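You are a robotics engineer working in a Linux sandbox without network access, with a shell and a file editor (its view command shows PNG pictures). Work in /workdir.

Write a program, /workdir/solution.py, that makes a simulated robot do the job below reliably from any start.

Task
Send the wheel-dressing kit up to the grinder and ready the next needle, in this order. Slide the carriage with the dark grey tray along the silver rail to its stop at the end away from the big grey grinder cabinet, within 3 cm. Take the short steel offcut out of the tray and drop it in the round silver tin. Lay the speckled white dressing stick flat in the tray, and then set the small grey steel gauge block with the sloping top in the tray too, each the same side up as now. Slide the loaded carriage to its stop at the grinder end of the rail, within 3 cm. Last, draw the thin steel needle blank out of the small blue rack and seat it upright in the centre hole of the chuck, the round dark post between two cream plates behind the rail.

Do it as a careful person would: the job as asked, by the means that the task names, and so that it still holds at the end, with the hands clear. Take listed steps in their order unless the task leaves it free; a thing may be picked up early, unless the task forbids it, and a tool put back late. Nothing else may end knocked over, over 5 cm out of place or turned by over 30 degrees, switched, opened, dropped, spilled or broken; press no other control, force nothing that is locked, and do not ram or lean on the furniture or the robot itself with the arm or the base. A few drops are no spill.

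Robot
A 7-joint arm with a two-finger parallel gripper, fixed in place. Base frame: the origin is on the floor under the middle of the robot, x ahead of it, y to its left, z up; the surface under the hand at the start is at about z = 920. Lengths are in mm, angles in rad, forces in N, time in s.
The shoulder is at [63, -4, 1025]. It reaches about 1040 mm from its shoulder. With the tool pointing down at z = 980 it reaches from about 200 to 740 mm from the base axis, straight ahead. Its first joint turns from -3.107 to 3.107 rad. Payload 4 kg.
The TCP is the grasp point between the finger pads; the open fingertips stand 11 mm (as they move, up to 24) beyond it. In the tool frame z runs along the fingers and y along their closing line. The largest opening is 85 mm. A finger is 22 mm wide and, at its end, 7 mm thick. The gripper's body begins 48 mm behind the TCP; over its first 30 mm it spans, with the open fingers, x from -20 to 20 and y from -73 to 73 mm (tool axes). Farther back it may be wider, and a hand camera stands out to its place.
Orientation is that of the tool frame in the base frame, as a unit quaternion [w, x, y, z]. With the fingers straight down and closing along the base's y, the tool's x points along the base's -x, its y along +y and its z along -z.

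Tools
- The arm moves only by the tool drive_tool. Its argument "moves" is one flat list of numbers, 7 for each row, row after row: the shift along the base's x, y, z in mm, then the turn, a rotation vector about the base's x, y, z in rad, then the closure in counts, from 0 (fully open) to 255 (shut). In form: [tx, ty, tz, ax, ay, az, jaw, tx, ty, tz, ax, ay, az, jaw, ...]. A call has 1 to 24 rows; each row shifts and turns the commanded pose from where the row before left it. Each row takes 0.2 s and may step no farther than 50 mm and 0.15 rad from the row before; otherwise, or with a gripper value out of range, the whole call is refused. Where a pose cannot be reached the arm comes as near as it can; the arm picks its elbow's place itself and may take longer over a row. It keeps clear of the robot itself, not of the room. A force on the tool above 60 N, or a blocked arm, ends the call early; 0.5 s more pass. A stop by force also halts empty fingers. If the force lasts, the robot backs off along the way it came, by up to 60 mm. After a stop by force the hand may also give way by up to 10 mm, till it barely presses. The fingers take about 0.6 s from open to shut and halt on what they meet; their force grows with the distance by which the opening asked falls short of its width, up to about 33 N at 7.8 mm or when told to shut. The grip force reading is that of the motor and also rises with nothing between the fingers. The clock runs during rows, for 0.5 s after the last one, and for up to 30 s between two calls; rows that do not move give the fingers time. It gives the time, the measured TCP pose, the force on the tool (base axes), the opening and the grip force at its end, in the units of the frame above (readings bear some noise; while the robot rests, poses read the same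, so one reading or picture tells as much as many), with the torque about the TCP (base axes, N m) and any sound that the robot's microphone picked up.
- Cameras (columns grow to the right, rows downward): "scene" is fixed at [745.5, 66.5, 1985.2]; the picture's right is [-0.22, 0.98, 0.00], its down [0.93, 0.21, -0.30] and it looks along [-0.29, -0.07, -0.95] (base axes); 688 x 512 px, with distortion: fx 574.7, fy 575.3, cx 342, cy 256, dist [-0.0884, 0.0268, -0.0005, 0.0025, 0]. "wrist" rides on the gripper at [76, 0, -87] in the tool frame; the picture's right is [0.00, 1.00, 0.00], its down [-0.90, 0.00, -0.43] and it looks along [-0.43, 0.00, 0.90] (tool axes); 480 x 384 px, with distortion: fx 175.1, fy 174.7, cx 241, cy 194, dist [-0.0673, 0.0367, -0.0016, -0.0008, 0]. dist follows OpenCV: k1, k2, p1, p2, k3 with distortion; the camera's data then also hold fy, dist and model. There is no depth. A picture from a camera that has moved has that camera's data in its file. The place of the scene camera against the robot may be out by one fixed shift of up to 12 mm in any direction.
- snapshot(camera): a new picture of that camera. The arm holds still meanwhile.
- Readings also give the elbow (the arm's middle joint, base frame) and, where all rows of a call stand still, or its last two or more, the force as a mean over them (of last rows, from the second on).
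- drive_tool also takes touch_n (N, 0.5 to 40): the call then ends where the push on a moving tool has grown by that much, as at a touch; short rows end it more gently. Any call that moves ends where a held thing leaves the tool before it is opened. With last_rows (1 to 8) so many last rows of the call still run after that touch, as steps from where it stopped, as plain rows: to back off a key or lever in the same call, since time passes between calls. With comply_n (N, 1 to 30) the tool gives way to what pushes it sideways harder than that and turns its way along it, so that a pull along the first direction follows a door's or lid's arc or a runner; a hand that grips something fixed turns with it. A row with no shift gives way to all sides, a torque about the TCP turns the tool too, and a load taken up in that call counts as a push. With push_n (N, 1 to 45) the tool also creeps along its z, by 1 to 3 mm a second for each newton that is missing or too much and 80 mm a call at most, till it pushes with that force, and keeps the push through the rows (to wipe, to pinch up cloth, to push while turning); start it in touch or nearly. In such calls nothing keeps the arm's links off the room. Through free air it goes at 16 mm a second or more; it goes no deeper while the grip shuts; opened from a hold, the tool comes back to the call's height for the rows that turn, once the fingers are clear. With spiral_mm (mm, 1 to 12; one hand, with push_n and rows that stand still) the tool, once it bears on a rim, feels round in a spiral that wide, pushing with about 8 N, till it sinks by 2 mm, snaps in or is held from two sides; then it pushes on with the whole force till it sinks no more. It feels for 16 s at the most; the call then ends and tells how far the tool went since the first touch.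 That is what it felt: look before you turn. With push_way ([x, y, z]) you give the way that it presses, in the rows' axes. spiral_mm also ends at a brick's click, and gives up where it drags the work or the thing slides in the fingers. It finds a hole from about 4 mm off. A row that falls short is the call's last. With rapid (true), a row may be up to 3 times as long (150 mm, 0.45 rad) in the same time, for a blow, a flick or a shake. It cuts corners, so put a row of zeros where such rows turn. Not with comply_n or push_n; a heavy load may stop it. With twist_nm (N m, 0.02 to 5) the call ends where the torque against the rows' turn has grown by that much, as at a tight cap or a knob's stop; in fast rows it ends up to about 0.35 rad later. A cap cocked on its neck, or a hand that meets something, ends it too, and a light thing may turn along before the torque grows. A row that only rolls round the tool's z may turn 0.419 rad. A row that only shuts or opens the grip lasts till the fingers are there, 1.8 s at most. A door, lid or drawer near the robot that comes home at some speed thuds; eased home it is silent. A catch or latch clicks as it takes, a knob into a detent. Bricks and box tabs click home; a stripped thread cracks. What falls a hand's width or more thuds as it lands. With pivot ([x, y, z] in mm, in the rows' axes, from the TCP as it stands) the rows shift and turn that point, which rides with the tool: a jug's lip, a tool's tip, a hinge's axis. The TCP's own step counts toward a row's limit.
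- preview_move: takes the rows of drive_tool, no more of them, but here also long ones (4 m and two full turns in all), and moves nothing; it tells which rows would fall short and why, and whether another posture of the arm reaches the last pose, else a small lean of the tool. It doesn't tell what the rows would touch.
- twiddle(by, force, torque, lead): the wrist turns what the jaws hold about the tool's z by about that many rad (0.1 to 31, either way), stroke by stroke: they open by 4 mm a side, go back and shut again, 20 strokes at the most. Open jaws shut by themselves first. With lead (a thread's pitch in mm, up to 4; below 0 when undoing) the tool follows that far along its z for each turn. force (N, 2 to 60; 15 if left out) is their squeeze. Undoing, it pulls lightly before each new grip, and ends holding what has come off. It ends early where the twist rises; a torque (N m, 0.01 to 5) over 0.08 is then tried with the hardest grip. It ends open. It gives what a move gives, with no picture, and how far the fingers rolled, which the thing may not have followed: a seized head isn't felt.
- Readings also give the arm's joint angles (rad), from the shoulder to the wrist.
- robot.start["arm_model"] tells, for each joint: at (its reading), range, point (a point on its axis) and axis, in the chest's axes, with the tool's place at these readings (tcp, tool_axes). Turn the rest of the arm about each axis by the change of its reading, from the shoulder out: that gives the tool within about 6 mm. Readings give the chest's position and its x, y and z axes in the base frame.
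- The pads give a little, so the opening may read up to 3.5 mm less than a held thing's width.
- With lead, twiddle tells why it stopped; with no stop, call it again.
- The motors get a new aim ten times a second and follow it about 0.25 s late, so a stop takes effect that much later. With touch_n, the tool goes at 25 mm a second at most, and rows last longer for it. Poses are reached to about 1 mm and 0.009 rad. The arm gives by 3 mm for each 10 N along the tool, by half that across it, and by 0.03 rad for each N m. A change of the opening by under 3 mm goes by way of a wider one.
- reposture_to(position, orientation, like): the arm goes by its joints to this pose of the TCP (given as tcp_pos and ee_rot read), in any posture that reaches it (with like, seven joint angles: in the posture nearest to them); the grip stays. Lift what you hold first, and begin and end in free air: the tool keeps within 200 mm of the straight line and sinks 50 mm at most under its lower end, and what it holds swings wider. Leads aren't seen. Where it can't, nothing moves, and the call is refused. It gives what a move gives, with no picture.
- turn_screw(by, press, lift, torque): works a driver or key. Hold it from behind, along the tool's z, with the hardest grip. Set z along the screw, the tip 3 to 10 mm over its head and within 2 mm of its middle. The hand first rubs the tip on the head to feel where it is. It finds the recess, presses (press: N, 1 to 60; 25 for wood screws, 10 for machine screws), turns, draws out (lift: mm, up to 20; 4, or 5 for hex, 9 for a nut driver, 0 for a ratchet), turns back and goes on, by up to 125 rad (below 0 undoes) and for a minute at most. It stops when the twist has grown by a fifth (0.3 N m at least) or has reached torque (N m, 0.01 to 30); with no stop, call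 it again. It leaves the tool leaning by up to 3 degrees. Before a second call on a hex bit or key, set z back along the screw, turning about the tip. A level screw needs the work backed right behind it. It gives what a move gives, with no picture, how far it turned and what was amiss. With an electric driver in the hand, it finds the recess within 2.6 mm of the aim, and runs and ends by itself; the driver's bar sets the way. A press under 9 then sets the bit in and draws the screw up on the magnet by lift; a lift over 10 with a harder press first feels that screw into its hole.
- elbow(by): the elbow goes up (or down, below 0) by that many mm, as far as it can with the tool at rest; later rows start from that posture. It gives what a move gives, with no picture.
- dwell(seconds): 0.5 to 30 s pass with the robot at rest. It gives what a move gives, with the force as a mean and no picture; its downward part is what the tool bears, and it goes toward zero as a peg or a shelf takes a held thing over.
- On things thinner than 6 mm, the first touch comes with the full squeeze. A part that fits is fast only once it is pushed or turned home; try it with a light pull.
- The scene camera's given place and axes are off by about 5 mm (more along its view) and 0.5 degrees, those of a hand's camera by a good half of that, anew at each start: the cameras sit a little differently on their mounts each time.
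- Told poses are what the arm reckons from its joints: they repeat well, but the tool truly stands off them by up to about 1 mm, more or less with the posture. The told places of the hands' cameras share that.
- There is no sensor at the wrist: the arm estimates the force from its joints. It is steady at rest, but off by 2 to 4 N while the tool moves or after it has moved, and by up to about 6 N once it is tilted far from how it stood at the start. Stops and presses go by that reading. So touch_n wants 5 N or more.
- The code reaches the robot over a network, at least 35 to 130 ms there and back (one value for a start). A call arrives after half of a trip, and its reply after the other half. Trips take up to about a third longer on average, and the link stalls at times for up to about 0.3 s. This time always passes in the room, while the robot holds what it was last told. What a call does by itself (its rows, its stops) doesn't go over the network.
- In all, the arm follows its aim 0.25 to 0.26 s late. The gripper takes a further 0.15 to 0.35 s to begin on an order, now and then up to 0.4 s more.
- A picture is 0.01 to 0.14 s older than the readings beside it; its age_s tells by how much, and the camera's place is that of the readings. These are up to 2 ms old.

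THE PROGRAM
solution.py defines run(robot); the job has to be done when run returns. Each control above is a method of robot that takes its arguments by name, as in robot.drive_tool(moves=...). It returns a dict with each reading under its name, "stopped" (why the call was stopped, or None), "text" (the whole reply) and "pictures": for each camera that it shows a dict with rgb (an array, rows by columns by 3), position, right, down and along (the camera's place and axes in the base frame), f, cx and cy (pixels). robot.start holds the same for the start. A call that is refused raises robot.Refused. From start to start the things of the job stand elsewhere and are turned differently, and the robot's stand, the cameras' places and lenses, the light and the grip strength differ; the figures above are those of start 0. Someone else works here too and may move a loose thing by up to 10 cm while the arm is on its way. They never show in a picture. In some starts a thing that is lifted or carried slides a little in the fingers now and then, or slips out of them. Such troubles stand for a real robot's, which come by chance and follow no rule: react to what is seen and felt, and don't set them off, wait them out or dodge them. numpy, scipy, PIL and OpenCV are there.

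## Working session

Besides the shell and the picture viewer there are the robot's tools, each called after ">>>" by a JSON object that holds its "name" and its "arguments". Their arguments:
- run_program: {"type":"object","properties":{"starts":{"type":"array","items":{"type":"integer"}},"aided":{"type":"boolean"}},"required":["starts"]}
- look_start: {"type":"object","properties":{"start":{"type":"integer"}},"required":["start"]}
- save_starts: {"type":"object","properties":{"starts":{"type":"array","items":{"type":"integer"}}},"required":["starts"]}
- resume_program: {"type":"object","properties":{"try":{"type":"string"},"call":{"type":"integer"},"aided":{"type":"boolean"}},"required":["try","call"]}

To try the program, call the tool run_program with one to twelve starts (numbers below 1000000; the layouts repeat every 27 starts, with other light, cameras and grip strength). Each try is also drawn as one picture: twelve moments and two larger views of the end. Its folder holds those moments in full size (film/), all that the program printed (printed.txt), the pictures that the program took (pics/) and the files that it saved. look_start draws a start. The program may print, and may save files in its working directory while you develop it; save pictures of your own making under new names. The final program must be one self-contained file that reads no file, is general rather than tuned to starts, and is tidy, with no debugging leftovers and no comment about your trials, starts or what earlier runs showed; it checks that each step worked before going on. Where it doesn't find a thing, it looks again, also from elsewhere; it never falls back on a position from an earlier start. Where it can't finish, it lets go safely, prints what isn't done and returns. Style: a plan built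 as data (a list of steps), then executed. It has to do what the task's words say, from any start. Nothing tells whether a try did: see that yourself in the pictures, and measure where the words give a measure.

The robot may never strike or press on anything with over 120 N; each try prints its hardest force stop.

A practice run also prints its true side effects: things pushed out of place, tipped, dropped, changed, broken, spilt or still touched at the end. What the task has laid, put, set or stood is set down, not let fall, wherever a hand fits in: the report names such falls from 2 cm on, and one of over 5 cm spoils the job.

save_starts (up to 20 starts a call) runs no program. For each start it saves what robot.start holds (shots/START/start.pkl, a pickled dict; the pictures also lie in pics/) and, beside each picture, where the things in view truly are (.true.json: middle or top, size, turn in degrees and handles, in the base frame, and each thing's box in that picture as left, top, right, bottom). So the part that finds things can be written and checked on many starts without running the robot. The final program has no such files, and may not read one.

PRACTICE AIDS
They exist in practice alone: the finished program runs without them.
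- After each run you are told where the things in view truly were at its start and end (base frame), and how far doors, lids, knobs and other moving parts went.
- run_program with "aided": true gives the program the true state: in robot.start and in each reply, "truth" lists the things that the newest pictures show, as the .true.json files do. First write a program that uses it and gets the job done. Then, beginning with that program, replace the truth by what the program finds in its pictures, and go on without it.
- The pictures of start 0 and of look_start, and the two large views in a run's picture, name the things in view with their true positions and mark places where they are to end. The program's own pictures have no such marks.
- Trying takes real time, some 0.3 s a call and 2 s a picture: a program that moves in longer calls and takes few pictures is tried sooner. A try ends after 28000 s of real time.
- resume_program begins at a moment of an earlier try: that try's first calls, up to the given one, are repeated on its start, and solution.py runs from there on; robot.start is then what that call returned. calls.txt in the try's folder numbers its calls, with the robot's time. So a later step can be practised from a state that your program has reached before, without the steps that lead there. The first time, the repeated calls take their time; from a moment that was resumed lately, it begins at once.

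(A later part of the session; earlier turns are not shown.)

>>> {"name": "run_program", "arguments": {"starts": [1006,114,72,97,79,80,118,106]}}

```text
start 1006: the program ran to its end; ended at 297 s after 153 calls; force stops 0; side effects: none; picture: runs/031_start1006/film.png
truly, at the start (base frame, mm): shuttle carriage middle [533.0, -100.0, 978.0], slid to 250.0 (shut 0.0, open 600.0); steel offcut middle [530.0, -120.0, 986.0], turned 0.0 degrees; scrap tin middle [395.0, 33.0, 945.0], turned -84.0 degrees; white dressing stick middle [379.0, 335.0, 932.0], turned 39.0 degrees; shuttle tray top [531.0, -100.0, 984.0], turned -90.0 degrees; angle gauge block middle [283.0, 193.0, 932.0], turned 167.0 degrees; needle blank middle [316.0, 124.0, 986.0], turned -90.0 degrees; index chuck bore top [635.0, 167.0, 1000.0], turned -90.0 degrees; blue needle rack middle [350.0, 126.0, 942.0], turned 0.0 degrees; needle pallet middle [660.0, -21.0, 1176.0], turned -91.0 degrees; needle pallet middle [661.0, -22.0, 1196.0], turned -90.0 degrees; needle pallet middle [661.0, -23.0, 1155.0], turned -90.0 degrees; needle pallet middle [660.0, -22.0, 1135.0], turned -90.0 degrees; needle pallet middle [661.0, -21.0, 1114.0], turned -91.0 degrees; needle pallet middle [660.0, -23.0, 1094.0], turned -90.0 degrees; needle pallet middle [661.0, -22.0, 1073.0], turned -90.0 degrees
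truly, at the end (base frame, mm): shuttle carriage middle [533.0, -350.0, 978.0], slid to -0.0 (shut 0.0, open 600.0); steel offcut middle [397.0, 34.0, 927.0], turned -90.0 degrees; scrap tin middle [395.0, 33.0, 945.0], turned -84.0 degrees; white dressing stick middle [511.0, -326.0, 996.0], turned 90.0 degrees; shuttle tray top [531.0, -350.0, 984.0], turned -90.0 degrees; angle gauge block middle [539.0, -426.0, 996.0], turned 90.0 degrees; needle blank middle [634.0, 167.0, 1059.0], turned -108.0 degrees; index chuck bore top [635.0, 167.0, 1000.0], turned -90.0 degrees; blue needle rack middle [350.0, 127.0, 942.0], turned -1.0 degrees; index chuck middle [635.0, 167.0, 1006.0], turned to 0.0 degrees (shut 0.0, open 240.0); needle pallet middle [660.0, -21.0, 1176.0], turned -91.0 degrees; needle pallet middle [660.0, -22.0, 1135.0], turned -90.0 degrees; needle pallet middle [661.0, -23.0, 1155.0], turned -90.0 degrees; needle pallet middle [661.0, -22.0, 1196.0], turned -90.0 degrees; needle pallet middle [661.0, -21.0, 1114.0], turned -91.0 degrees; needle pallet middle [660.0, -23.0, 1094.0], turned -90.0 degrees
truly, parts that move: shuttle carriage slides from 0 (shut) to 600 (open) mm: 250 at the start, -0 to 600 on the way, -0 at the end; index chuck turns from 0 (shut) to 240 (open) degrees: 0 at the start, 0 to 0 on the way, 0 at the end; white index wheel turns from 0 (shut) to 240 (open) degrees: 0 at the start, 0 to 0 on the way, 0 at the end; mode switch turns from 0 (shut) to 90 (open) degrees: 0 at the start, 0 to 0 on the way, 0 at the end; speed switch turns from 0 (shut) to 90 (open) degrees: 0 at the start, 0 to 0 on the way, 0 at the end

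start 114: the program ran to its end; ended at 304 s after 147 calls; force stops 0; side effects: none; picture: runs/031_start114/film.png
truly, at the start (base frame, mm): shuttle carriage middle [583.0, -150.0, 978.0], slid to 250.0 (shut 0.0, open 600.0); steel offcut middle [580.0, -170.0, 986.0], turned 0.0 degrees; scrap tin middle [351.0, -3.0, 945.0], turned 104.0 degrees; white dressing stick middle [346.0, 313.0, 932.0], turned -160.0 degrees; shuttle tray top [581.0, -150.0, 984.0], turned -90.0 degrees; angle gauge block middle [469.0, 544.0, 932.0], turned 119.0 degrees; needle blank middle [366.0, 109.0, 986.0], turned -90.0 degrees; index chuck bore top [685.0, 117.0, 1000.0], turned -90.0 degrees; blue needle rack middle [400.0, 111.0, 942.0], turned 0.0 degrees; banded card pack middle [402.0, 595.0, 957.0], turned -90.0 degrees; card holder middle [400.0, 595.0, 950.0], turned -90.0 degrees
truly, at the end (base frame, mm): shuttle carriage middle [583.0, -400.0, 978.0], slid to -0.0 (shut 0.0, open 600.0); steel offcut middle [353.0, -2.0, 927.0], turned -91.0 degrees; scrap tin middle [351.0, -3.0, 945.0], turned 104.0 degrees; white dressing stick middle [560.0, -378.0, 996.0], turned 90.0 degrees; shuttle tray top [581.0, -400.0, 984.0], turned -90.0 degrees; angle gauge block middle [589.0, -481.0, 996.0], turned 90.0 degrees; needle blank middle [685.0, 117.0, 1059.0], turned -100.0 degrees; index chuck bore top [685.0, 117.0, 1000.0], turned -90.0 degrees; blue needle rack middle [400.0, 111.0, 942.0], turned 0.0 degrees; index chuck middle [685.0, 117.0, 1006.0], turned to 0.0 degrees (shut 0.0, open 240.0); needle pallet middle [710.0, -71.0, 1176.0], turned -91.0 degrees; needle pallet middle [710.0, -72.0, 1135.0], turned -90.0 degrees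; needle pallet middle [711.0, -73.0, 1155.0], turned -90.0 degrees; needle pallet middle [711.0, -72.0, 1196.0], turned -90.0 degrees; needle pallet middle [711.0, -71.0, 1114.0], turned -91.0 degrees; needle pallet middle [710.0, -73.0, 1094.0], turned -90.0 degrees
truly, parts that move: shuttle carriage slides from 0 (shut) to 600 (open) mm: 250 at the start, -0 to 600 on the way, -0 at the end; white index wheel turns from 0 (shut) to 240 (open) degrees: 0 at the start, 0 to 0 on the way, 0 at the end; index chuck turns from 0 (shut) to 240 (open) degrees: 0 at the start, 0 to 0 on the way, 0 at the end; speed switch turns from 0 (shut) to 90 (open) degrees: 0 at the start, 0 to 0 on the way, 0 at the end; mode switch turns from 0 (shut) to 90 (open) degrees: 0 at the start, 0 to 0 on the way, 0 at the end

start 72: the program ran to its end; ended at 303 s after 139 calls; force stops 0; side effects: none; picture: runs/031_start72/film.png
truly, at the start (base frame, mm): shuttle carriage middle [583.0, -100.0, 978.0], slid to 250.0 (shut 0.0, open 600.0); steel offcut middle [580.0, -120.0, 986.0], turned 0.0 degrees; scrap tin middle [398.0, -315.0, 945.0], turned 50.0 degrees; white dressing stick middle [374.0, 405.0, 932.0], turned 62.0 degrees; shuttle tray top [581.0, -100.0, 984.0], turned -90.0 degrees; angle gauge block middle [467.0, 328.0, 932.0], turned -109.0 degrees; needle blank middle [366.0, 21.0, 986.0], turned -90.0 degrees; index chuck bore top [685.0, 167.0, 1000.0], turned -90.0 degrees; white index wheel middle [654.0, 368.0, 975.0], turned to 0.0 degrees (shut 0.0, open 240.0); banded card pack middle [402.0, 645.0, 957.0], turned -90.0 degrees; blue needle rack middle [400.0, 23.0, 942.0], turned 0.0 degrees; card holder middle [400.0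, 645.0, 950.0], turned -90.0 degrees; index chuck middle [685.0, 167.0, 1006.0], turned to 0.0 degrees (shut 0.0, open 240.0)
truly, at the end (base frame, mm): shuttle carriage middle [583.0, -350.0, 978.0], slid to -0.0 (shut 0.0, open 600.0); steel offcut middle [401.0, -314.0, 927.0], turned -91.0 degrees; scrap tin middle [398.0, -315.0, 945.0], turned 50.0 degrees; white dressing stick middle [560.0, -327.0, 996.0], turned 90.0 degrees; shuttle tray top [581.0, -350.0, 984.0], turned -90.0 degrees; angle gauge block middle [591.0, -427.0, 996.0], turned -90.0 degrees; needle blank middle [683.0, 167.0, 1059.0], turned -78.0 degrees; index chuck bore top [685.0, 167.0, 1000.0], turned -90.0 degrees; blue needle rack middle [401.0, 26.0, 942.0], turned -3.0 degrees; index chuck middle [685.0, 167.0, 1006.0], turned to 0.0 degrees (shut 0.0, open 240.0); needle pallet middle [710.0, -21.0, 1176.0], turned -91.0 degrees; needle pallet middle [710.0, -22.0, 1135.0], turned -90.0 degrees; needle pallet middle [711.0, -23.0, 1155.0], turned -90.0 degrees; needle pallet middle [711.0, -22.0, 1196.0], turned -90.0 degrees; needle pallet middle [711.0, -21.0, 1114.0], turned -91.0 degrees; white index wheel middle [654.0, 368.0, 975.0], turned to 0.0 degrees (shut 0.0, open 240.0)
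truly, parts that move: shuttle carriage slides from 0 (shut) to 600 (open) mm: 250 at the start, -0 to 600 on the way, -0 at the end; white index wheel turns from 0 (shut) to 240 (open) degrees: 0 at the start, 0 to 0 on the way, 0 at the end; index chuck turns from 0 (shut) to 240 (open) degrees: 0 at the start, 0 to 0 on the way, 0 at the end; speed switch turns from 0 (shut) to 90 (open) degrees: 0 at the start, 0 to 0 on the way, 0 at the end; mode switch turns from 0 (shut) to 90 (open) degrees: 0 at the start, 0 to 0 on the way, 0 at the end; start button slides from 0 (shut) to 4 (open) mm: -0 at the start, -0 to -0 on the way, -0 at the end; coolant switch turns from 0 (shut) to 90 (open) degrees: 0 at the start, 0 to 0 on the way, 0 at the end

start 97: the program ran to its end; ended at 328 s after 146 calls; force stops 0; side effects: none; picture: runs/031_start97/film.png
truly, at the start (base frame, mm): shuttle carriage middle [583.0, -100.0, 978.0], slid to 250.0 (shut 0.0, open 600.0); steel offcut middle [580.0, -120.0, 986.0], turned 0.0 degrees; scrap tin middle [342.0, -146.0, 945.0], turned 21.0 degrees; white dressing stick middle [374.0, 254.0, 932.0], turned -13.0 degrees; shuttle tray top [581.0, -100.0, 984.0], turned -90.0 degrees; angle gauge block middle [312.0, 425.0, 932.0], turned 171.0 degrees; needle blank middle [366.0, 61.0, 986.0], turned -90.0 degrees; index chuck bore top [685.0, 167.0, 1000.0], turned -90.0 degrees; blue needle rack middle [400.0, 63.0, 942.0], turned 0.0 degrees; needle pallet middle [710.0, -21.0, 1176.0], turned -91.0 degrees; needle pallet middle [711.0, -22.0, 1196.0], turned -90.0 degrees; needle pallet middle [711.0, -23.0, 1155.0], turned -90.0 degrees; needle pallet middle [710.0, -22.0, 1135.0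], turned -90.0 degrees; needle pallet middle [711.0, -21.0, 1114.0], turned -91.0 degrees; needle pallet middle [711.0, -22.0, 1073.0], turned -90.0 degrees; needle pallet middle [710.0, -21.0, 1053.0], turned -91.0 degrees
truly, at the end (base frame, mm): shuttle carriage middle [583.0, -350.0, 978.0], slid to -0.0 (shut 0.0, open 600.0); steel offcut middle [345.0, -146.0, 927.0], turned -90.0 degrees; scrap tin middle [342.0, -146.0, 945.0], turned 21.0 degrees; white dressing stick middle [561.0, -325.0, 996.0], turned -90.0 degrees; shuttle tray top [581.0, -350.0, 984.0], turned -90.0 degrees; angle gauge block middle [591.0, -428.0, 996.0], turned 90.0 degrees; needle blank middle [683.0, 167.0, 1059.0], turned -86.0 degrees; index chuck bore top [685.0, 167.0, 1000.0], turned -90.0 degrees; blue needle rack middle [402.0, 64.0, 942.0], turned -1.0 degrees; index chuck middle [685.0, 167.0, 1006.0], turned to 0.0 degrees (shut 0.0, open 240.0); needle pallet middle [710.0, -21.0, 1176.0], turned -91.0 degrees; needle pallet middle [710.0, -22.0, 1135.0], turned -90.0 degrees; needle pallet middle [711.0, -23.0, 1155.0], turned -90.0 degrees; needle pallet middle [711.0, -22.0, 1196.0], turned -90.0 degrees; needle pallet middle [711.0, -21.0, 1114.0], turned -91.0 degrees; needle pallet middle [710.0, -23.0, 1094.0], turned -90.0 degrees
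truly, parts that move: shuttle carriage slides from 0 (shut) to 600 (open) mm: 250 at the start, -0 to 600 on the way, -0 at the end; index chuck turns from 0 (shut) to 240 (open) degrees: 0 at the start, 0 to 0 on the way, 0 at the end; white index wheel turns from 0 (shut) to 240 (open) degrees: 0 at the start, 0 to 0 on the way, 0 at the end; speed switch turns from 0 (shut) to 90 (open) degrees: 0 at the start, 0 to 0 on the way, 0 at the end; mode switch turns from 0 (shut) to 90 (open) degrees: 0 at the start, 0 to 0 on the way, 0 at the end; start button slides from 0 (shut) to 4 (open) mm: -0 at the start, -0 to -0 on the way, -0 at the end; coolant switch turns from 0 (shut) to 90 (open) degrees: 0 at the start, 0 to 0 on the way, 0 at the end; stop button slides from 0 (shut) to 4 (open) mm: -0 at the start, -0 to -0 on the way, -0 at the end
set the gauge block in the tray: the gauge block slipped out of the fingers

start 79: the program ran to its end; ended at 684 s after 472 calls; force stops 0; side effects: none; picture: runs/031_start79/film.png
truly, at the start (base frame, mm): shuttle carriage middle [633.0, -100.0, 978.0], slid to 250.0 (shut 0.0, open 600.0); steel offcut middle [630.0, -120.0, 986.0], turned 0.0 degrees; scrap tin middle [530.0, -178.0, 945.0], turned -176.0 degrees; white dressing stick middle [487.0, 285.0, 932.0], turned -26.0 degrees; shuttle tray top [631.0, -100.0, 984.0], turned -90.0 degrees; angle gauge block middle [376.0, 236.0, 932.0], turned 156.0 degrees; needle blank middle [416.0, 162.0, 986.0], turned -90.0 degrees; index chuck bore top [735.0, 167.0, 1000.0], turned -90.0 degrees; blue needle rack middle [450.0, 164.0, 942.0], turned 0.0 degrees; index chuck middle [735.0, 167.0, 1006.0], turned to 0.0 degrees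 (shut 0.0, open 240.0); white index wheel middle [704.0, 368.0, 975.0], turned to 0.0 degrees (shut 0.0, open 240.0); needle pallet middle [760.0, -21.0, 1176.0], turned -91.0 degrees; needle pallet middle [761.0, -22.0, 1196.0], turned -90.0 degrees; needle pallet middle [761.0, -23.0, 1155.0], turned -90.0 degrees; needle pallet middle [760.0, -22.0, 1135.0], turned -90.0 degrees; needle pallet middle [761.0, -21.0, 1114.0], turned -91.0 degrees
truly, at the end (base frame, mm): shuttle carriage middle [633.0, -350.0, 978.0], slid to -0.0 (shut 0.0, open 600.0); steel offcut middle [536.0, -178.0, 927.0], turned -90.0 degrees; scrap tin middle [530.0, -178.0, 945.0], turned -176.0 degrees; white dressing stick middle [610.0, -326.0, 996.0], turned -90.0 degrees; shuttle tray top [631.0, -350.0, 984.0], turned -90.0 degrees; angle gauge block middle [640.0, -429.0, 996.0], turned 90.0 degrees; needle blank middle [566.0, 89.0, 922.0], turned -3.0 degrees; index chuck bore top [735.0, 167.0, 1000.0], turned -90.0 degrees; blue needle rack middle [451.0, 164.0, 942.0], turned 0.0 degrees; index chuck middle [735.0, 167.0, 1006.0], turned to 0.0 degrees (shut 0.0, open 240.0); needle pallet middle [760.0, -21.0, 1176.0], turned -91.0 degrees; needle pallet middle [760.0, -22.0, 1135.0], turned -90.0 degrees; needle pallet middle [761.0, -23.0, 1155.0], turned -90.0 degrees; needle pallet middle [761.0, -22.0, 1196.0], turned -90.0 degrees; needle pallet middle [761.0, -21.0, 1114.0], turned -91.0 degrees; needle pallet middle [760.0, -23.0, 1094.0], turned -90.0 degrees
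truly, parts that move: shuttle carriage slides from 0 (shut) to 600 (open) mm: 250 at the start, -0 to 600 on the way, -0 at the end; index chuck turns from 0 (shut) to 240 (open) degrees: 0 at the start, 0 to 0 on the way, 0 at the end; white index wheel turns from 0 (shut) to 240 (open) degrees: 0 at the start, 0 to 0 on the way, 0 at the end; speed switch turns from 0 (shut) to 90 (open) degrees: 0 at the start, 0 to 0 on the way, 0 at the end; mode switch turns from 0 (shut) to 90 (open) degrees: 0 at the start, 0 to 0 on the way, 0 at the end
drop the offcut in the tin: the offcut slipped out of the fingers
seat the needle in the chuck: the needle slipped out of the fingers
seat the needle in the chuck: the fingers did not close on the needle
seat the needle in the chuck: the hand does not fit around the needle
seat the needle in the chuck: the hand does not fit around the needle
seat the needle in the chuck: the hand does not fit around the needle
seat the needle in the chuck: the hand does not fit around the needle
seat the needle in the chuck: the hand does not fit around the needle
seat the needle in the chuck: the hand does not fit around the needle
seat the needle in the chuck: the hand does not fit around the needle
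seat the needle in the chuck: the hand does not fit around the needle
Not done: seat the needle in the chuck; take the hand away

start 80: the program ran to its end; ended at 302 s after 143 calls; force stops 0; side effects: none; picture: runs/031_start80/film.png
truly, at the start (base frame, mm): shuttle carriage middle [633.0, -100.0, 978.0], slid to 250.0 (shut 0.0, open 600.0); steel offcut middle [630.0, -120.0, 986.0], turned 0.0 degrees; scrap tin middle [410.0, -234.0, 945.0], turned 116.0 degrees; white dressing stick middle [540.0, 386.0, 932.0], turned 70.0 degrees; shuttle tray top [631.0, -100.0, 984.0], turned -90.0 degrees; angle gauge block middle [432.0, 252.0, 932.0], turned 3.0 degrees; needle blank middle [416.0, 56.0, 986.0], turned -90.0 degrees; index chuck bore top [735.0, 167.0, 1000.0], turned -90.0 degrees; blue needle rack middle [450.0, 58.0, 942.0], turned 0.0 degrees; needle pallet middle [760.0, -21.0, 1176.0], turned -91.0 degrees; needle pallet middle [761.0, -22.0, 1196.0], turned -90.0 degrees; needle pallet middle [761.0, -23.0, 1155.0], turned -90.0 degrees; needle pallet middle [760.0, -22.0, 1135.0], turned -90.0 degrees; needle pallet middle [761.0, -21.0, 1114.0], turned -91.0 degrees; needle pallet middle [760.0, -23.0, 1094.0], turned -90.0 degrees; needle pallet middle [761.0, -22.0, 1073.0], turned -90.0 degrees
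truly, at the end (base frame, mm): shuttle carriage middle [633.0, -350.0, 978.0], slid to -0.0 (shut 0.0, open 600.0); steel offcut middle [413.0, -235.0, 927.0], turned -89.0 degrees; scrap tin middle [410.0, -234.0, 945.0], turned 116.0 degrees; white dressing stick middle [611.0, -327.0, 996.0], turned -90.0 degrees; shuttle tray top [631.0, -350.0, 984.0], turned -90.0 degrees; angle gauge block middle [639.0, -429.0, 996.0], turned -90.0 degrees; needle blank middle [733.0, 167.0, 1059.0], turned -86.0 degrees; index chuck bore top [735.0, 167.0, 1000.0], turned -90.0 degrees; blue needle rack middle [450.0, 58.0, 942.0], turned 0.0 degrees; index chuck middle [735.0, 167.0, 1006.0], turned to 0.0 degrees (shut 0.0, open 240.0); needle pallet middle [760.0, -21.0, 1176.0], turned -91.0 degrees; needle pallet middle [760.0, -22.0, 1135.0], turned -90.0 degrees; needle pallet middle [761.0, -23.0, 1155.0], turned -90.0 degrees; needle pallet middle [761.0, -22.0, 1196.0], turned -90.0 degrees; needle pallet middle [761.0, -21.0, 1114.0], turned -91.0 degrees; white index wheel middle [704.0, 368.0, 975.0], turned to 0.0 degrees (shut 0.0, open 240.0)
truly, parts that move: shuttle carriage slides from 0 (shut) to 600 (open) mm: 250 at the start, -0 to 600 on the way, -0 at the end; index chuck turns from 0 (shut) to 240 (open) degrees: 0 at the start, 0 to 0 on the way, 0 at the end; white index wheel turns from 0 (shut) to 240 (open) degrees: 0 at the start, 0 to 0 on the way, 0 at the end; speed switch turns from 0 (shut) to 90 (open) degrees: 0 at the start, 0 to 0 on the way, 0 at the end; mode switch turns from 0 (shut) to 90 (open) degrees: 0 at the start, 0 to 0 on the way, 0 at the end; coolant switch turns from 0 (shut) to 90 (open) degrees: 0 at the start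, 0 to 0 on the way, 0 at the end; main switch turns from 0 (shut) to 90 (open) degrees: 90 at the start, 90 to 90 on the way, 90 at the end; lamp switch turns from 0 (shut) to 90 (open) degrees: 90 at the start, 90 to 90 on the way, 90 at the end

start 118: the program ran to its end; ended at 998 s after 478 calls; force stops 0; side effects: gauge tipped; gauge was dropped, not set down; angle gauge block was let fall 5 cm into its place; picture: runs/031_start118/film.png
truly, at the start (base frame, mm): shuttle carriage middle [533.0, -100.0, 978.0], slid to 250.0 (shut 0.0, open 600.0); steel offcut middle [530.0, -120.0, 986.0], turned 0.0 degrees; scrap tin middle [265.0, 30.0, 945.0], turned -64.0 degrees; white dressing stick middle [362.0, 284.0, 932.0], turned 90.0 degrees; shuttle tray top [531.0, -100.0, 984.0], turned -90.0 degrees; angle gauge block middle [431.0, 249.0, 932.0], turned -142.0 degrees; needle blank middle [316.0, 157.0, 986.0], turned -90.0 degrees; index chuck bore top [635.0, 167.0, 1000.0], turned -90.0 degrees; needle pallet middle [660.0, -21.0, 1176.0], turned -91.0 degrees; needle pallet middle [661.0, -22.0, 1196.0], turned -90.0 degrees; blue needle rack middle [350.0, 159.0, 942.0], turned 0.0 degrees; needle pallet middle [661.0, -23.0, 1155.0], turned -90.0 degrees; needle pallet middle [660.0, -22.0, 1135.0], turned -90.0 degrees; needle pallet middle [661.0, -21.0, 1114.0], turned -91.0 degrees; needle pallet middle [660.0, -23.0, 1094.0], turned -90.0 degrees; needle pallet middle [661.0, -22.0, 1073.0], turned -90.0 degrees
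truly, at the end (base frame, mm): shuttle carriage middle [533.0, 250.0, 978.0], slid to 600.0 (shut 0.0, open 600.0); steel offcut middle [268.0, 31.0, 927.0], turned -90.0 degrees; scrap tin middle [265.0, 30.0, 945.0], turned -64.0 degrees; white dressing stick middle [511.0, 274.0, 996.0], turned 90.0 degrees; shuttle tray top [531.0, 250.0, 984.0], turned -90.0 degrees; angle gauge block middle [407.0, 355.0, 935.0], turned -115.0 degrees; needle blank middle [316.0, 157.0, 986.0], turned -90.0 degrees; index chuck bore top [635.0, 167.0, 1000.0], turned -90.0 degrees; blue needle rack middle [350.0, 159.0, 942.0], turned 0.0 degrees; index chuck middle [635.0, 167.0, 1006.0], turned to 0.0 degrees (shut 0.0, open 240.0); needle pallet middle [660.0, -21.0, 1176.0], turned -91.0 degrees; needle pallet middle [660.0, -22.0, 1135.0], turned -90.0 degrees; needle pallet middle [661.0, -23.0, 1155.0], turned -90.0 degrees; needle pallet middle [661.0, -22.0, 1196.0], turned -90.0 degrees; needle pallet middle [661.0, -21.0, 1114.0], turned -91.0 degrees; white index wheel middle [604.0, 368.0, 975.0], turned to 0.0 degrees (shut 0.0, open 240.0)
truly, parts that move: shuttle carriage slides from 0 (shut) to 600 (open) mm: 250 at the start, 250 to 600 on the way, 600 at the end; index chuck turns from 0 (shut) to 240 (open) degrees: 0 at the start, 0 to 0 on the way, 0 at the end; white index wheel turns from 0 (shut) to 240 (open) degrees: 0 at the start, 0 to 0 on the way, 0 at the end; speed switch turns from 0 (shut) to 90 (open) degrees: 0 at the start, 0 to 0 on the way, 0 at the end; mode switch turns from 0 (shut) to 90 (open) degrees: 0 at the start, 0 to 0 on the way, 0 at the end; coolant switch turns from 0 (shut) to 90 (open) degrees: 0 at the start, 0 to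 0 on the way, 0 at the end; start button slides from 0 (shut) to 4 (open) mm: -0 at the start, -0 to -0 on the way, -0 at the end; lamp switch turns from 0 (shut) to 90 (open) degrees: 90 at the start, 90 to 90 on the way, 90 at the end
set the gauge block in the tray: the gauge block slipped out of the fingers
set the gauge block in the tray: the gauge block is nowhere to be seen
set the gauge block in the tray: the gauge block is nowhere to be seen
set the gauge block in the tray: the gauge block is nowhere to be seen
set the gauge block in the tray: the gauge block is nowhere to be seen
set the gauge block in the tray: the gauge block is nowhere to be seen
set the gauge block in the tray: the gauge block is nowhere to be seen
set the gauge block in the tray: the gauge block is nowhere to be seen
set the gauge block in the tray: the gauge block is nowhere to be seen
set the gauge block in the tray: the gauge block is nowhere to be seen
Not done: set the gauge block in the tray; slide the carriage to its stop at the grinder; seat the needle in the chuck; take the hand away

start 106: the program ran to its end; ended at 310 s after 145 calls; force stops 0; side effects: none; picture: runs/031_start106/film.png
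truly, at the start (base frame, mm): shuttle carriage middle [633.0, -100.0, 978.0], slid to 250.0 (shut 0.0, open 600.0); steel offcut middle [630.0, -120.0, 986.0], turned 0.0 degrees; scrap tin middle [530.0, -178.0, 945.0], turned -176.0 degrees; white dressing stick middle [487.0, 285.0, 932.0], turned -26.0 degrees; shuttle tray top [631.0, -100.0, 984.0], turned -90.0 degrees; angle gauge block middle [376.0, 236.0, 932.0], turned 156.0 degrees; needle blank middle [416.0, 162.0, 986.0], turned -90.0 degrees; index chuck bore top [735.0, 167.0, 1000.0], turned -90.0 degrees; blue needle rack middle [450.0, 164.0, 942.0], turned 0.0 degrees; index chuck middle [735.0, 167.0, 1006.0], turned to 0.0 degrees (shut 0.0, open 240.0); needle pallet middle [760.0, -21.0, 1176.0], turned -91.0 degrees; needle pallet middle [761.0, -22.0, 1196.0], turned -90.0 degrees; needle pallet middle [761.0, -23.0, 1155.0], turned -90.0 degrees; needle pallet middle [760.0, -22.0, 1135.0], turned -90.0 degrees; needle pallet middle [761.0, -21.0, 1114.0], turned -91.0 degrees; white index wheel middle [704.0, 368.0, 975.0], turned to 0.0 degrees (shut 0.0, open 240.0)
truly, at the end (base frame, mm): shuttle carriage middle [633.0, -350.0, 978.0], slid to -0.0 (shut 0.0, open 600.0); steel offcut middle [532.0, -177.0, 927.0], turned -90.0 degrees; scrap tin middle [530.0, -178.0, 945.0], turned -176.0 degrees; white dressing stick middle [611.0, -327.0, 996.0], turned -90.0 degrees; shuttle tray top [631.0, -350.0, 984.0], turned -90.0 degrees; angle gauge block middle [644.0, -427.0, 996.0], turned -90.0 degrees; needle blank middle [735.0, 165.0, 1059.0], turned -99.0 degrees; index chuck bore top [735.0, 167.0, 1000.0], turned -90.0 degrees; blue needle rack middle [450.0, 164.0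, 942.0], turned 0.0 degrees; index chuck middle [735.0, 167.0, 1006.0], turned to 0.0 degrees (shut 0.0, open 240.0); needle pallet middle [760.0, -21.0, 1176.0], turned -91.0 degrees; needle pallet middle [760.0, -22.0, 1135.0], turned -90.0 degrees; needle pallet middle [761.0, -23.0, 1155.0], turned -90.0 degrees; needle pallet middle [761.0, -22.0, 1196.0], turned -90.0 degrees; needle pallet middle [761.0, -21.0, 1114.0], turned -91.0 degrees; needle pallet middle [760.0, -23.0, 1094.0], turned -90.0 degrees
truly, parts that move: shuttle carriage slides from 0 (shut) to 600 (open) mm: 250 at the start, -0 to 600 on the way, -0 at the end; index chuck turns from 0 (shut) to 240 (open) degrees: 0 at the start, 0 to 0 on the way, 0 at the end; white index wheel turns from 0 (shut) to 240 (open) degrees: 0 at the start, 0 to 0 on the way, 0 at the end; speed switch turns from 0 (shut) to 90 (open) degrees: 0 at the start, 0 to 0 on the way, 0 at the end; mode switch turns from 0 (shut) to 90 (open) degrees: 0 at the start, 0 to 0 on the way, 0 at the end
```

```bash
cd /workdir && wc -l src/* && cat src/00_head.py src/10_geometry.py src/20_camera.py
```

```text
   69 src/00_head.py
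  156 src/10_geometry.py
  113 src/20_camera.py
  361 src/30_find.py
  182 src/40_arm.py
  402 src/50_job.py
  477 src/60_steps.py
 1760 total
"""Send the wheel-dressing kit up to the grinder and seat the next needle.

The job is the list PLAN at the end of this file: each step has an action and a check.
Lengths are in mm, angles in rad, forces in N.
"""
from collections import namedtuple
from copy import deepcopy
from functools import lru_cache
from itertools import chain, product

import cv2
import numpy as np
from scipy import ndimage
from scipy.optimize import least_squares
from scipy.spatial.transform import Rotation

# ---------------------------------------------------------------- dimensions

BENCH = 920.0

# The machine, in the rail's frame: x across the rail from its middle, away from the
# robot; y along the rail from the chuck, away from the grinder.
BENCH_EDGE = -313.0
CHAIN_X = -56.0
RAIL_TOP = BENCH + 42
RAIL_HALF = 30.0
RAIL_ENDS = (-660.0, 310.0)
AWAY, TO_GRINDER = 1, -1
STOPS = {AWAY: 83.0, TO_GRINDER: -517.0}
TRAY_X = -4.0
TRAY_FLOOR = BENCH + 64
TRAY_RIM = BENCH + 73
TRAY_INNER = np.array([52.0, 114.0])
TRAY_OUTER = np.array([56.0, 118.0])
CHUCK_X = 100.0
CHUCK_TOP = BENCH + 119
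SCREW_RING = 18.0
PLATE_Y = 55.0
PLATE_TOP = BENCH + 124

# Loose things. `face` is the mean height of the top face.
Shape = namedtuple("Shape", "name length width height face")
RACK = Shape("rack", 100, 40, 45, 45)
TIN = Shape("tin", 80, 80, 50, 50)
STICK = Shape("dressing stick", 150, 25, 25, 25)
CARDS = Shape("card pack", 85, 20, 70, 70)
BLOCK = Shape("gauge block", 60, 30, 24, 18)
OFFCUT = Shape("offcut", 40, 5, 5, 4)
NEEDLE = Shape("needle", 120, 3, 3, 2)
NEEDLE_PART = NEEDLE._replace(length=56)
RACK_HOLES = (-36.0, -12.0, 12.0, 36.0)
RACK_DEPTH = 39.0

# The hand, in the tool's frame.
FINGER_HALF = 11.0
FINGER_THICK = 7.0
WIDE_OPEN = 85.0
KNUCKLE_HOLES = {WIDE_OPEN: [[19.5, 29.58, -57.19], [19.5, 23.97, -63.78]],
                 43.0: [[19.5, 20.1, -52.1], [19.5, 17.6, -60.3]]}
MOUNT_PLAY = np.array([1.7, 1.7, 3.3, 0.005, 0.005, 0.005])

TRAVEL_Z = BENCH + 185
UP = np.array([0.0, 0.0, 1.0])


class Setback(Exception):
    """A step went wrong; it may be tried again."""


# ---------------------------------------------------------------- geometry

def unit(vector):
    return vector / np.linalg.norm(vector, axis=-1, keepdims=True)


def turn(rotvec):
    return Rotation.from_rotvec(rotvec).as_matrix()


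def rotvec(rot):
    return Rotation.from_matrix(rot).as_rotvec()


def heading(yaw):
    return np.array([np.cos(yaw), np.sin(yaw), 0.0])


def wrap(angle, period=2 * np.pi):
    return (angle + period / 2) % period - period / 2


def lattice(*axes):
    return np.stack(np.meshgrid(*axes, indexing="ij"), -1).reshape(-1, len(axes)).astype(float)


def spread(low, high, step):
    return np.linspace(low, high, int(np.ceil(abs(high - low) / step)) + 1)


def at_level(point, z):
    return np.array([point[0], point[1], z], float)


def extend_to(start, points, z):
    """Where the lines from `start` through the points meet the level z."""
    way = np.asarray(points, float) - start
    return start + way * (z - start[2]) / way[..., 2:]


def tool_rot(yaw, pitch=0.0, cant=0.0):
    """Fingers down, the camera towards `yaw`; `pitch` leans the hand to the camera's side."""
    return turn(UP * yaw) @ turn([cant, 0, 0]) @ turn([0, pitch, 0]) @ np.diag([1.0, -1.0, -1.0])


class Frame:
    """A level frame: an origin, and a turn about the vertical."""

    def __init__(self, origin, yaw):
        self.origin = np.array(origin, float)
        self.yaw = float(yaw)
        self.axes = turn(UP * yaw)

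    def to_base(self, local):
        return self.origin + np.asarray(local, float) @ self.axes.T

    def to_local(self, points):
        return (np.asarray(points, float) - self.origin) @ self.axes


class Thing(Frame):
    """A loose thing: the origin is the middle of its foot, x runs along its length."""

    def __init__(self, shape, origin, yaw, score=1.0):
        super().__init__(origin, yaw)
        self.shape = shape
        self.score = score

    def points(self, step=6.0, grow=0.0):
        x, y = self.shape.length / 2 + grow, self.shape.width / 2 + grow
        return self.to_base(lattice(spread(-x, x, step), spread(-y, y, step), [0, self.shape.height]))

    def agrees(self, other):
        """Whether another sighting shows the thing at the same place."""
        along, across, _ = abs(self.to_local(other.origin))
        return along < 9 and across < 6 and abs(wrap(other.yaw - self.yaw, np.pi)) < 0.12

    def column(self):
        shape, top = self.shape, self.origin[2] + self.shape.height
        x, y = shape.length / 2, shape.width / 2
        if shape is TIN:
            return Column(self, (0, 0), (0, 0), top, x)
        return Column(self, (-x, x), (-y, y), top, 9 if shape is CARDS else 0)


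# An obstacle: a rectangle in a frame, grown by `margin`, solid up to `top`.
Column = namedtuple("Column", "frame xs ys top margin", defaults=[0])
# A level place to search: a rectangle in the rail's frame.
Zone = namedtuple("Zone", "xs ys floor")
# A needle anywhere in space.
Rod = namedtuple("Rod", "middle way score")


def column_corners(column, low, high, grow):
    grown = np.array([-1, 1]) * (column.margin + grow)
    return column.frame.to_base(lattice(np.sort(column.xs) + grown, np.sort(column.ys) + grown,
                                        np.array([low, high]) - column.frame.origin[2]))


def distance_beside(column, points):
    limits = np.array([column.xs, column.ys], float)
    out = abs(column.frame.to_local(points)[:, :2] - limits.mean(1)) - np.ptp(limits, axis=1) / 2
    return np.linalg.norm(np.maximum(out, 0), axis=1) + np.minimum(out.max(1), 0) - column.margin


def clearance(points, columns, least=60.0):
    """The distance between the points and the obstacles, up to `least`; below 0 inside one."""
    for column in columns:
        near = points[points[:, 2] < column.top + max(least, 0)]
        beside, above = distance_beside(column, near), near[:, 2] - column.top
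        gaps = np.where((beside > 0) & (above > 0), np.hypot(beside, above), np.maximum(beside, above))
        least = gaps.min(initial=least)
    return least


def lift_needed(points, columns, margin):
    """How far the points must rise to keep `margin` from the bench and the obstacles."""
    lift = BENCH - points[:, 2].min()
    for column in columns:
        lift = (column.top - points[distance_beside(column, points) < 0.8 * margin, 2]).max(initial=lift)
    return lift + margin


def nearby(point, columns, reach=300.0):
    return [column for column in columns if clearance(point[None], [column], reach) < reach]


def finger_reach(width):
    """How far the fingertips stand beyond the TCP at this opening."""
    return float(np.interp(width, [0, 18, 30, 42, 55, 65, 85], [23.7, 24, 23.3, 22, 20, 17.8, 11]))


def hand_boxes(width):
    """The hand as boxes (x, y and z ranges) in the tool's frame; the first ones are in its camera's view."""
    tip, pad = finger_reach(width), width / 2
    finger = [((-11, 11), (pad, pad + FINGER_THICK), (tip - 40, tip)),
              ((-9, 9), (pad, pad + 14), (tip - 40, tip - 22)),
              ((-14, 14), (pad, pad + 31), (tip - 62, tip - 42)),
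              ((-20, 20), (pad / 2, pad + 14), (-75, tip - 42)),
              ((-14, 14), (pad / 2, pad / 2 + 50), (-75, tip - 62)),
              ((-14, 14), (30, 64 + pad / 5), (-95, tip - 80))]
    mirrored = [(xs, (-ys[1], -ys[0]), zs) for xs, ys, zs in finger]
    palm = [((-17, 17), (-22, 22), (-62, -48)), ((-30, 30), (-40, 40), (-95, -60))]
    behind = [((-46, 46), (-46, 46), (-330, -95)),
              ((40, 92), (-20, 20), (-115, -78)),
              ((40, 85), (-47, 47), (-190, -140))]
    return finger + mirrored + palm, behind


@lru_cache(maxsize=None)
def hand_points(width):
    near, behind = hand_boxes(width)
    return np.vstack([lattice(*[spread(*span, step) for span in box])
                      for boxes, step in ((near, 9), (behind, 16)) for box in boxes])


# ---------------------------------------------------------------- cameras

class View:
    """One picture with its camera; `mount` corrects the told camera pose."""

    def __init__(self, pic, mount=None):
        self.rgb = np.asarray(pic["rgb"], np.float32)
        self.grey = self.rgb.mean(2)
        self.pos = np.array(pic["position"], float)
        self.axes = np.stack([pic["right"], pic["down"], pic["along"]], 1).astype(float)
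        self.focal = np.array([pic["f"], pic.get("fy", pic["f"])], float)
        self.centre = np.array([pic["cx"], pic["cy"]], float)
        self.dist = np.array(pic.get("dist", np.zeros(5)), float)
        self.open = np.ones(self.grey.shape, np.float32)
        if mount is not None:
            self.pos = self.pos + self.axes @ mount[:3]
            self.axes = self.axes @ turn(mount[3:])

    def lens(self, local):
        """Pixels of points given in the camera's axes."""
        depth = np.maximum(local[..., 2], 1e-3)
        x, y = np.clip(local[..., 0] / depth, -9, 9), np.clip(local[..., 1] / depth, -9, 9)
        k1, k2, p1, p2, k3 = self.dist
        r = np.minimum(x * x + y * y, 4.0)
        gain = 1 + r * (k1 + r * (k2 + r * k3))
        u = x * gain + 2 * p1 * x * y + p2 * (r + 2 * x * x)
        v = y * gain + p1 * (r + 2 * y * y) + 2 * p2 * x * y
        return np.stack([u, v], -1) * self.focal + self.centre

    def project(self, points):
        return self.lens((np.asarray(points, float) - self.pos) @ self.axes)

    def ray(self, pixel):
        local = np.append((np.asarray(pixel) - self.centre) / self.focal, 1.0)
        for _ in range(10):
            local[:2] += (pixel - self.lens(local)) / self.focal
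        return unit(self.axes @ local)

    def at_height(self, points, z):
        """Where the lines of sight through the points meet the level z."""
        return extend_to(self.pos, points, z)

    def sample(self, image, points):
        """The image's values at points in space."""
        return pick_pixels(image, self.project(points))

    def hide(self, points):
        """Mask out the convex body with these points."""
        hull = cv2.convexHull(np.round(self.project(points)).astype(np.int32))
        cv2.fillConvexPoly(self.open, hull, 0)
        cv2.polylines(self.open, [hull], True, 0, 3)

    def sees(self, points):
        uv = self.project(points)
        inside = ((uv > 1) & (uv < np.array(self.grey.shape[::-1]) - 2)).all(-1)
        return inside & (pick_pixels(self.open, uv) > 0.99)

    def tone(self, blur):
        """Log brightness: its differences do not depend on the exposure."""
        return np.log(cv2.GaussianBlur(self.grey, (0, 0), blur) + 8)


def pick_pixels(image, uv):
    flat = uv.reshape(-1, 2)
    values = ndimage.map_coordinates(image, [flat[:, 1], flat[:, 0]], order=1, mode="nearest")
    return values.reshape(uv.shape[:-1])


def dark_spots(grey, radius, blur):
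    """How much darker each pixel is than the whole ring around it, 0 to 1."""
    ring = np.zeros((2 * radius + 1,) * 2, np.uint8)
    cv2.circle(ring, (radius, radius), radius, 1, 1)
    smooth = cv2.GaussianBlur(grey, (0, 0), blur)
    return np.clip(1 - (smooth + 2) / (cv2.erode(smooth, ring) + 2), 0, 1)


def spot_centre(grey, uv, radius):
    """The middle of the dark spot at `uv`, to a fraction of a pixel."""
    rows, cols = np.mgrid[-radius:radius + 1, -radius:radius + 1]
    reach = np.hypot(rows, cols)
    uv = np.array(uv, float)
    for _ in range(4):
        patch = cv2.getRectSubPix(grey, reach.shape, tuple(uv))
        around = np.median(patch[abs(reach - radius) < 0.6])
        depth = max(around - patch[reach < radius / 2].min(), 1.0)
        weight = np.clip((around - patch) / depth - 0.3, 0, 0.4) * (reach < radius) + 1e-9
        uv += np.array([(weight * cols).sum(), (weight * rows).sum()]) / weight.sum()
    return uv


def calibrate_mount(view, tcp, rot, opening):
    """The hand camera's mounting error, from the pairs of holes in the gripper's knuckles, or None."""
    pairs = np.array(KNUCKLE_HOLES[opening])[:, None] * [[1, -1, 1], [1, 1, 1]]
    holes = (tcp + pairs @ rot.T - view.pos) @ view.axes
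    shifts = lattice(*[spread(-5 * play, 5 * play, 0.5) for play in MOUNT_PLAY[:3]])
    uv = view.lens(holes - shifts[:, None, None])
    spots = cv2.dilate(dark_spots(view.grey, 10, 1.4), np.ones((3, 3)))
    shown = (uv[..., 1] < view.grey.shape[0] - 8).all(2)
    scores = (pick_pixels(spots, uv).min(2) - 0.25) * shown
    best = np.argmax(scores.sum(1) - 0.005 * ((shifts / MOUNT_PLAY[:3]) ** 2).sum(1))
    good = scores[best] > 0
    if not good[0]:
        return None
    smooth = cv2.GaussianBlur(view.grey, (0, 0), 1.0)
    seen = np.array([spot_centre(smooth, p, 10) for p in uv[best, good].reshape(-1, 2)])

    def misfit(mount):
        pixels = view.lens((holes[good] - mount[:3]) @ turn(mount[3:]))
        return np.r_[(pixels.ravel() - seen.ravel()) / 0.15, mount / MOUNT_PLAY]

    return least_squares(misfit, np.r_[shifts[best], 0, 0, 0], x_scale=MOUNT_PLAY).x
```

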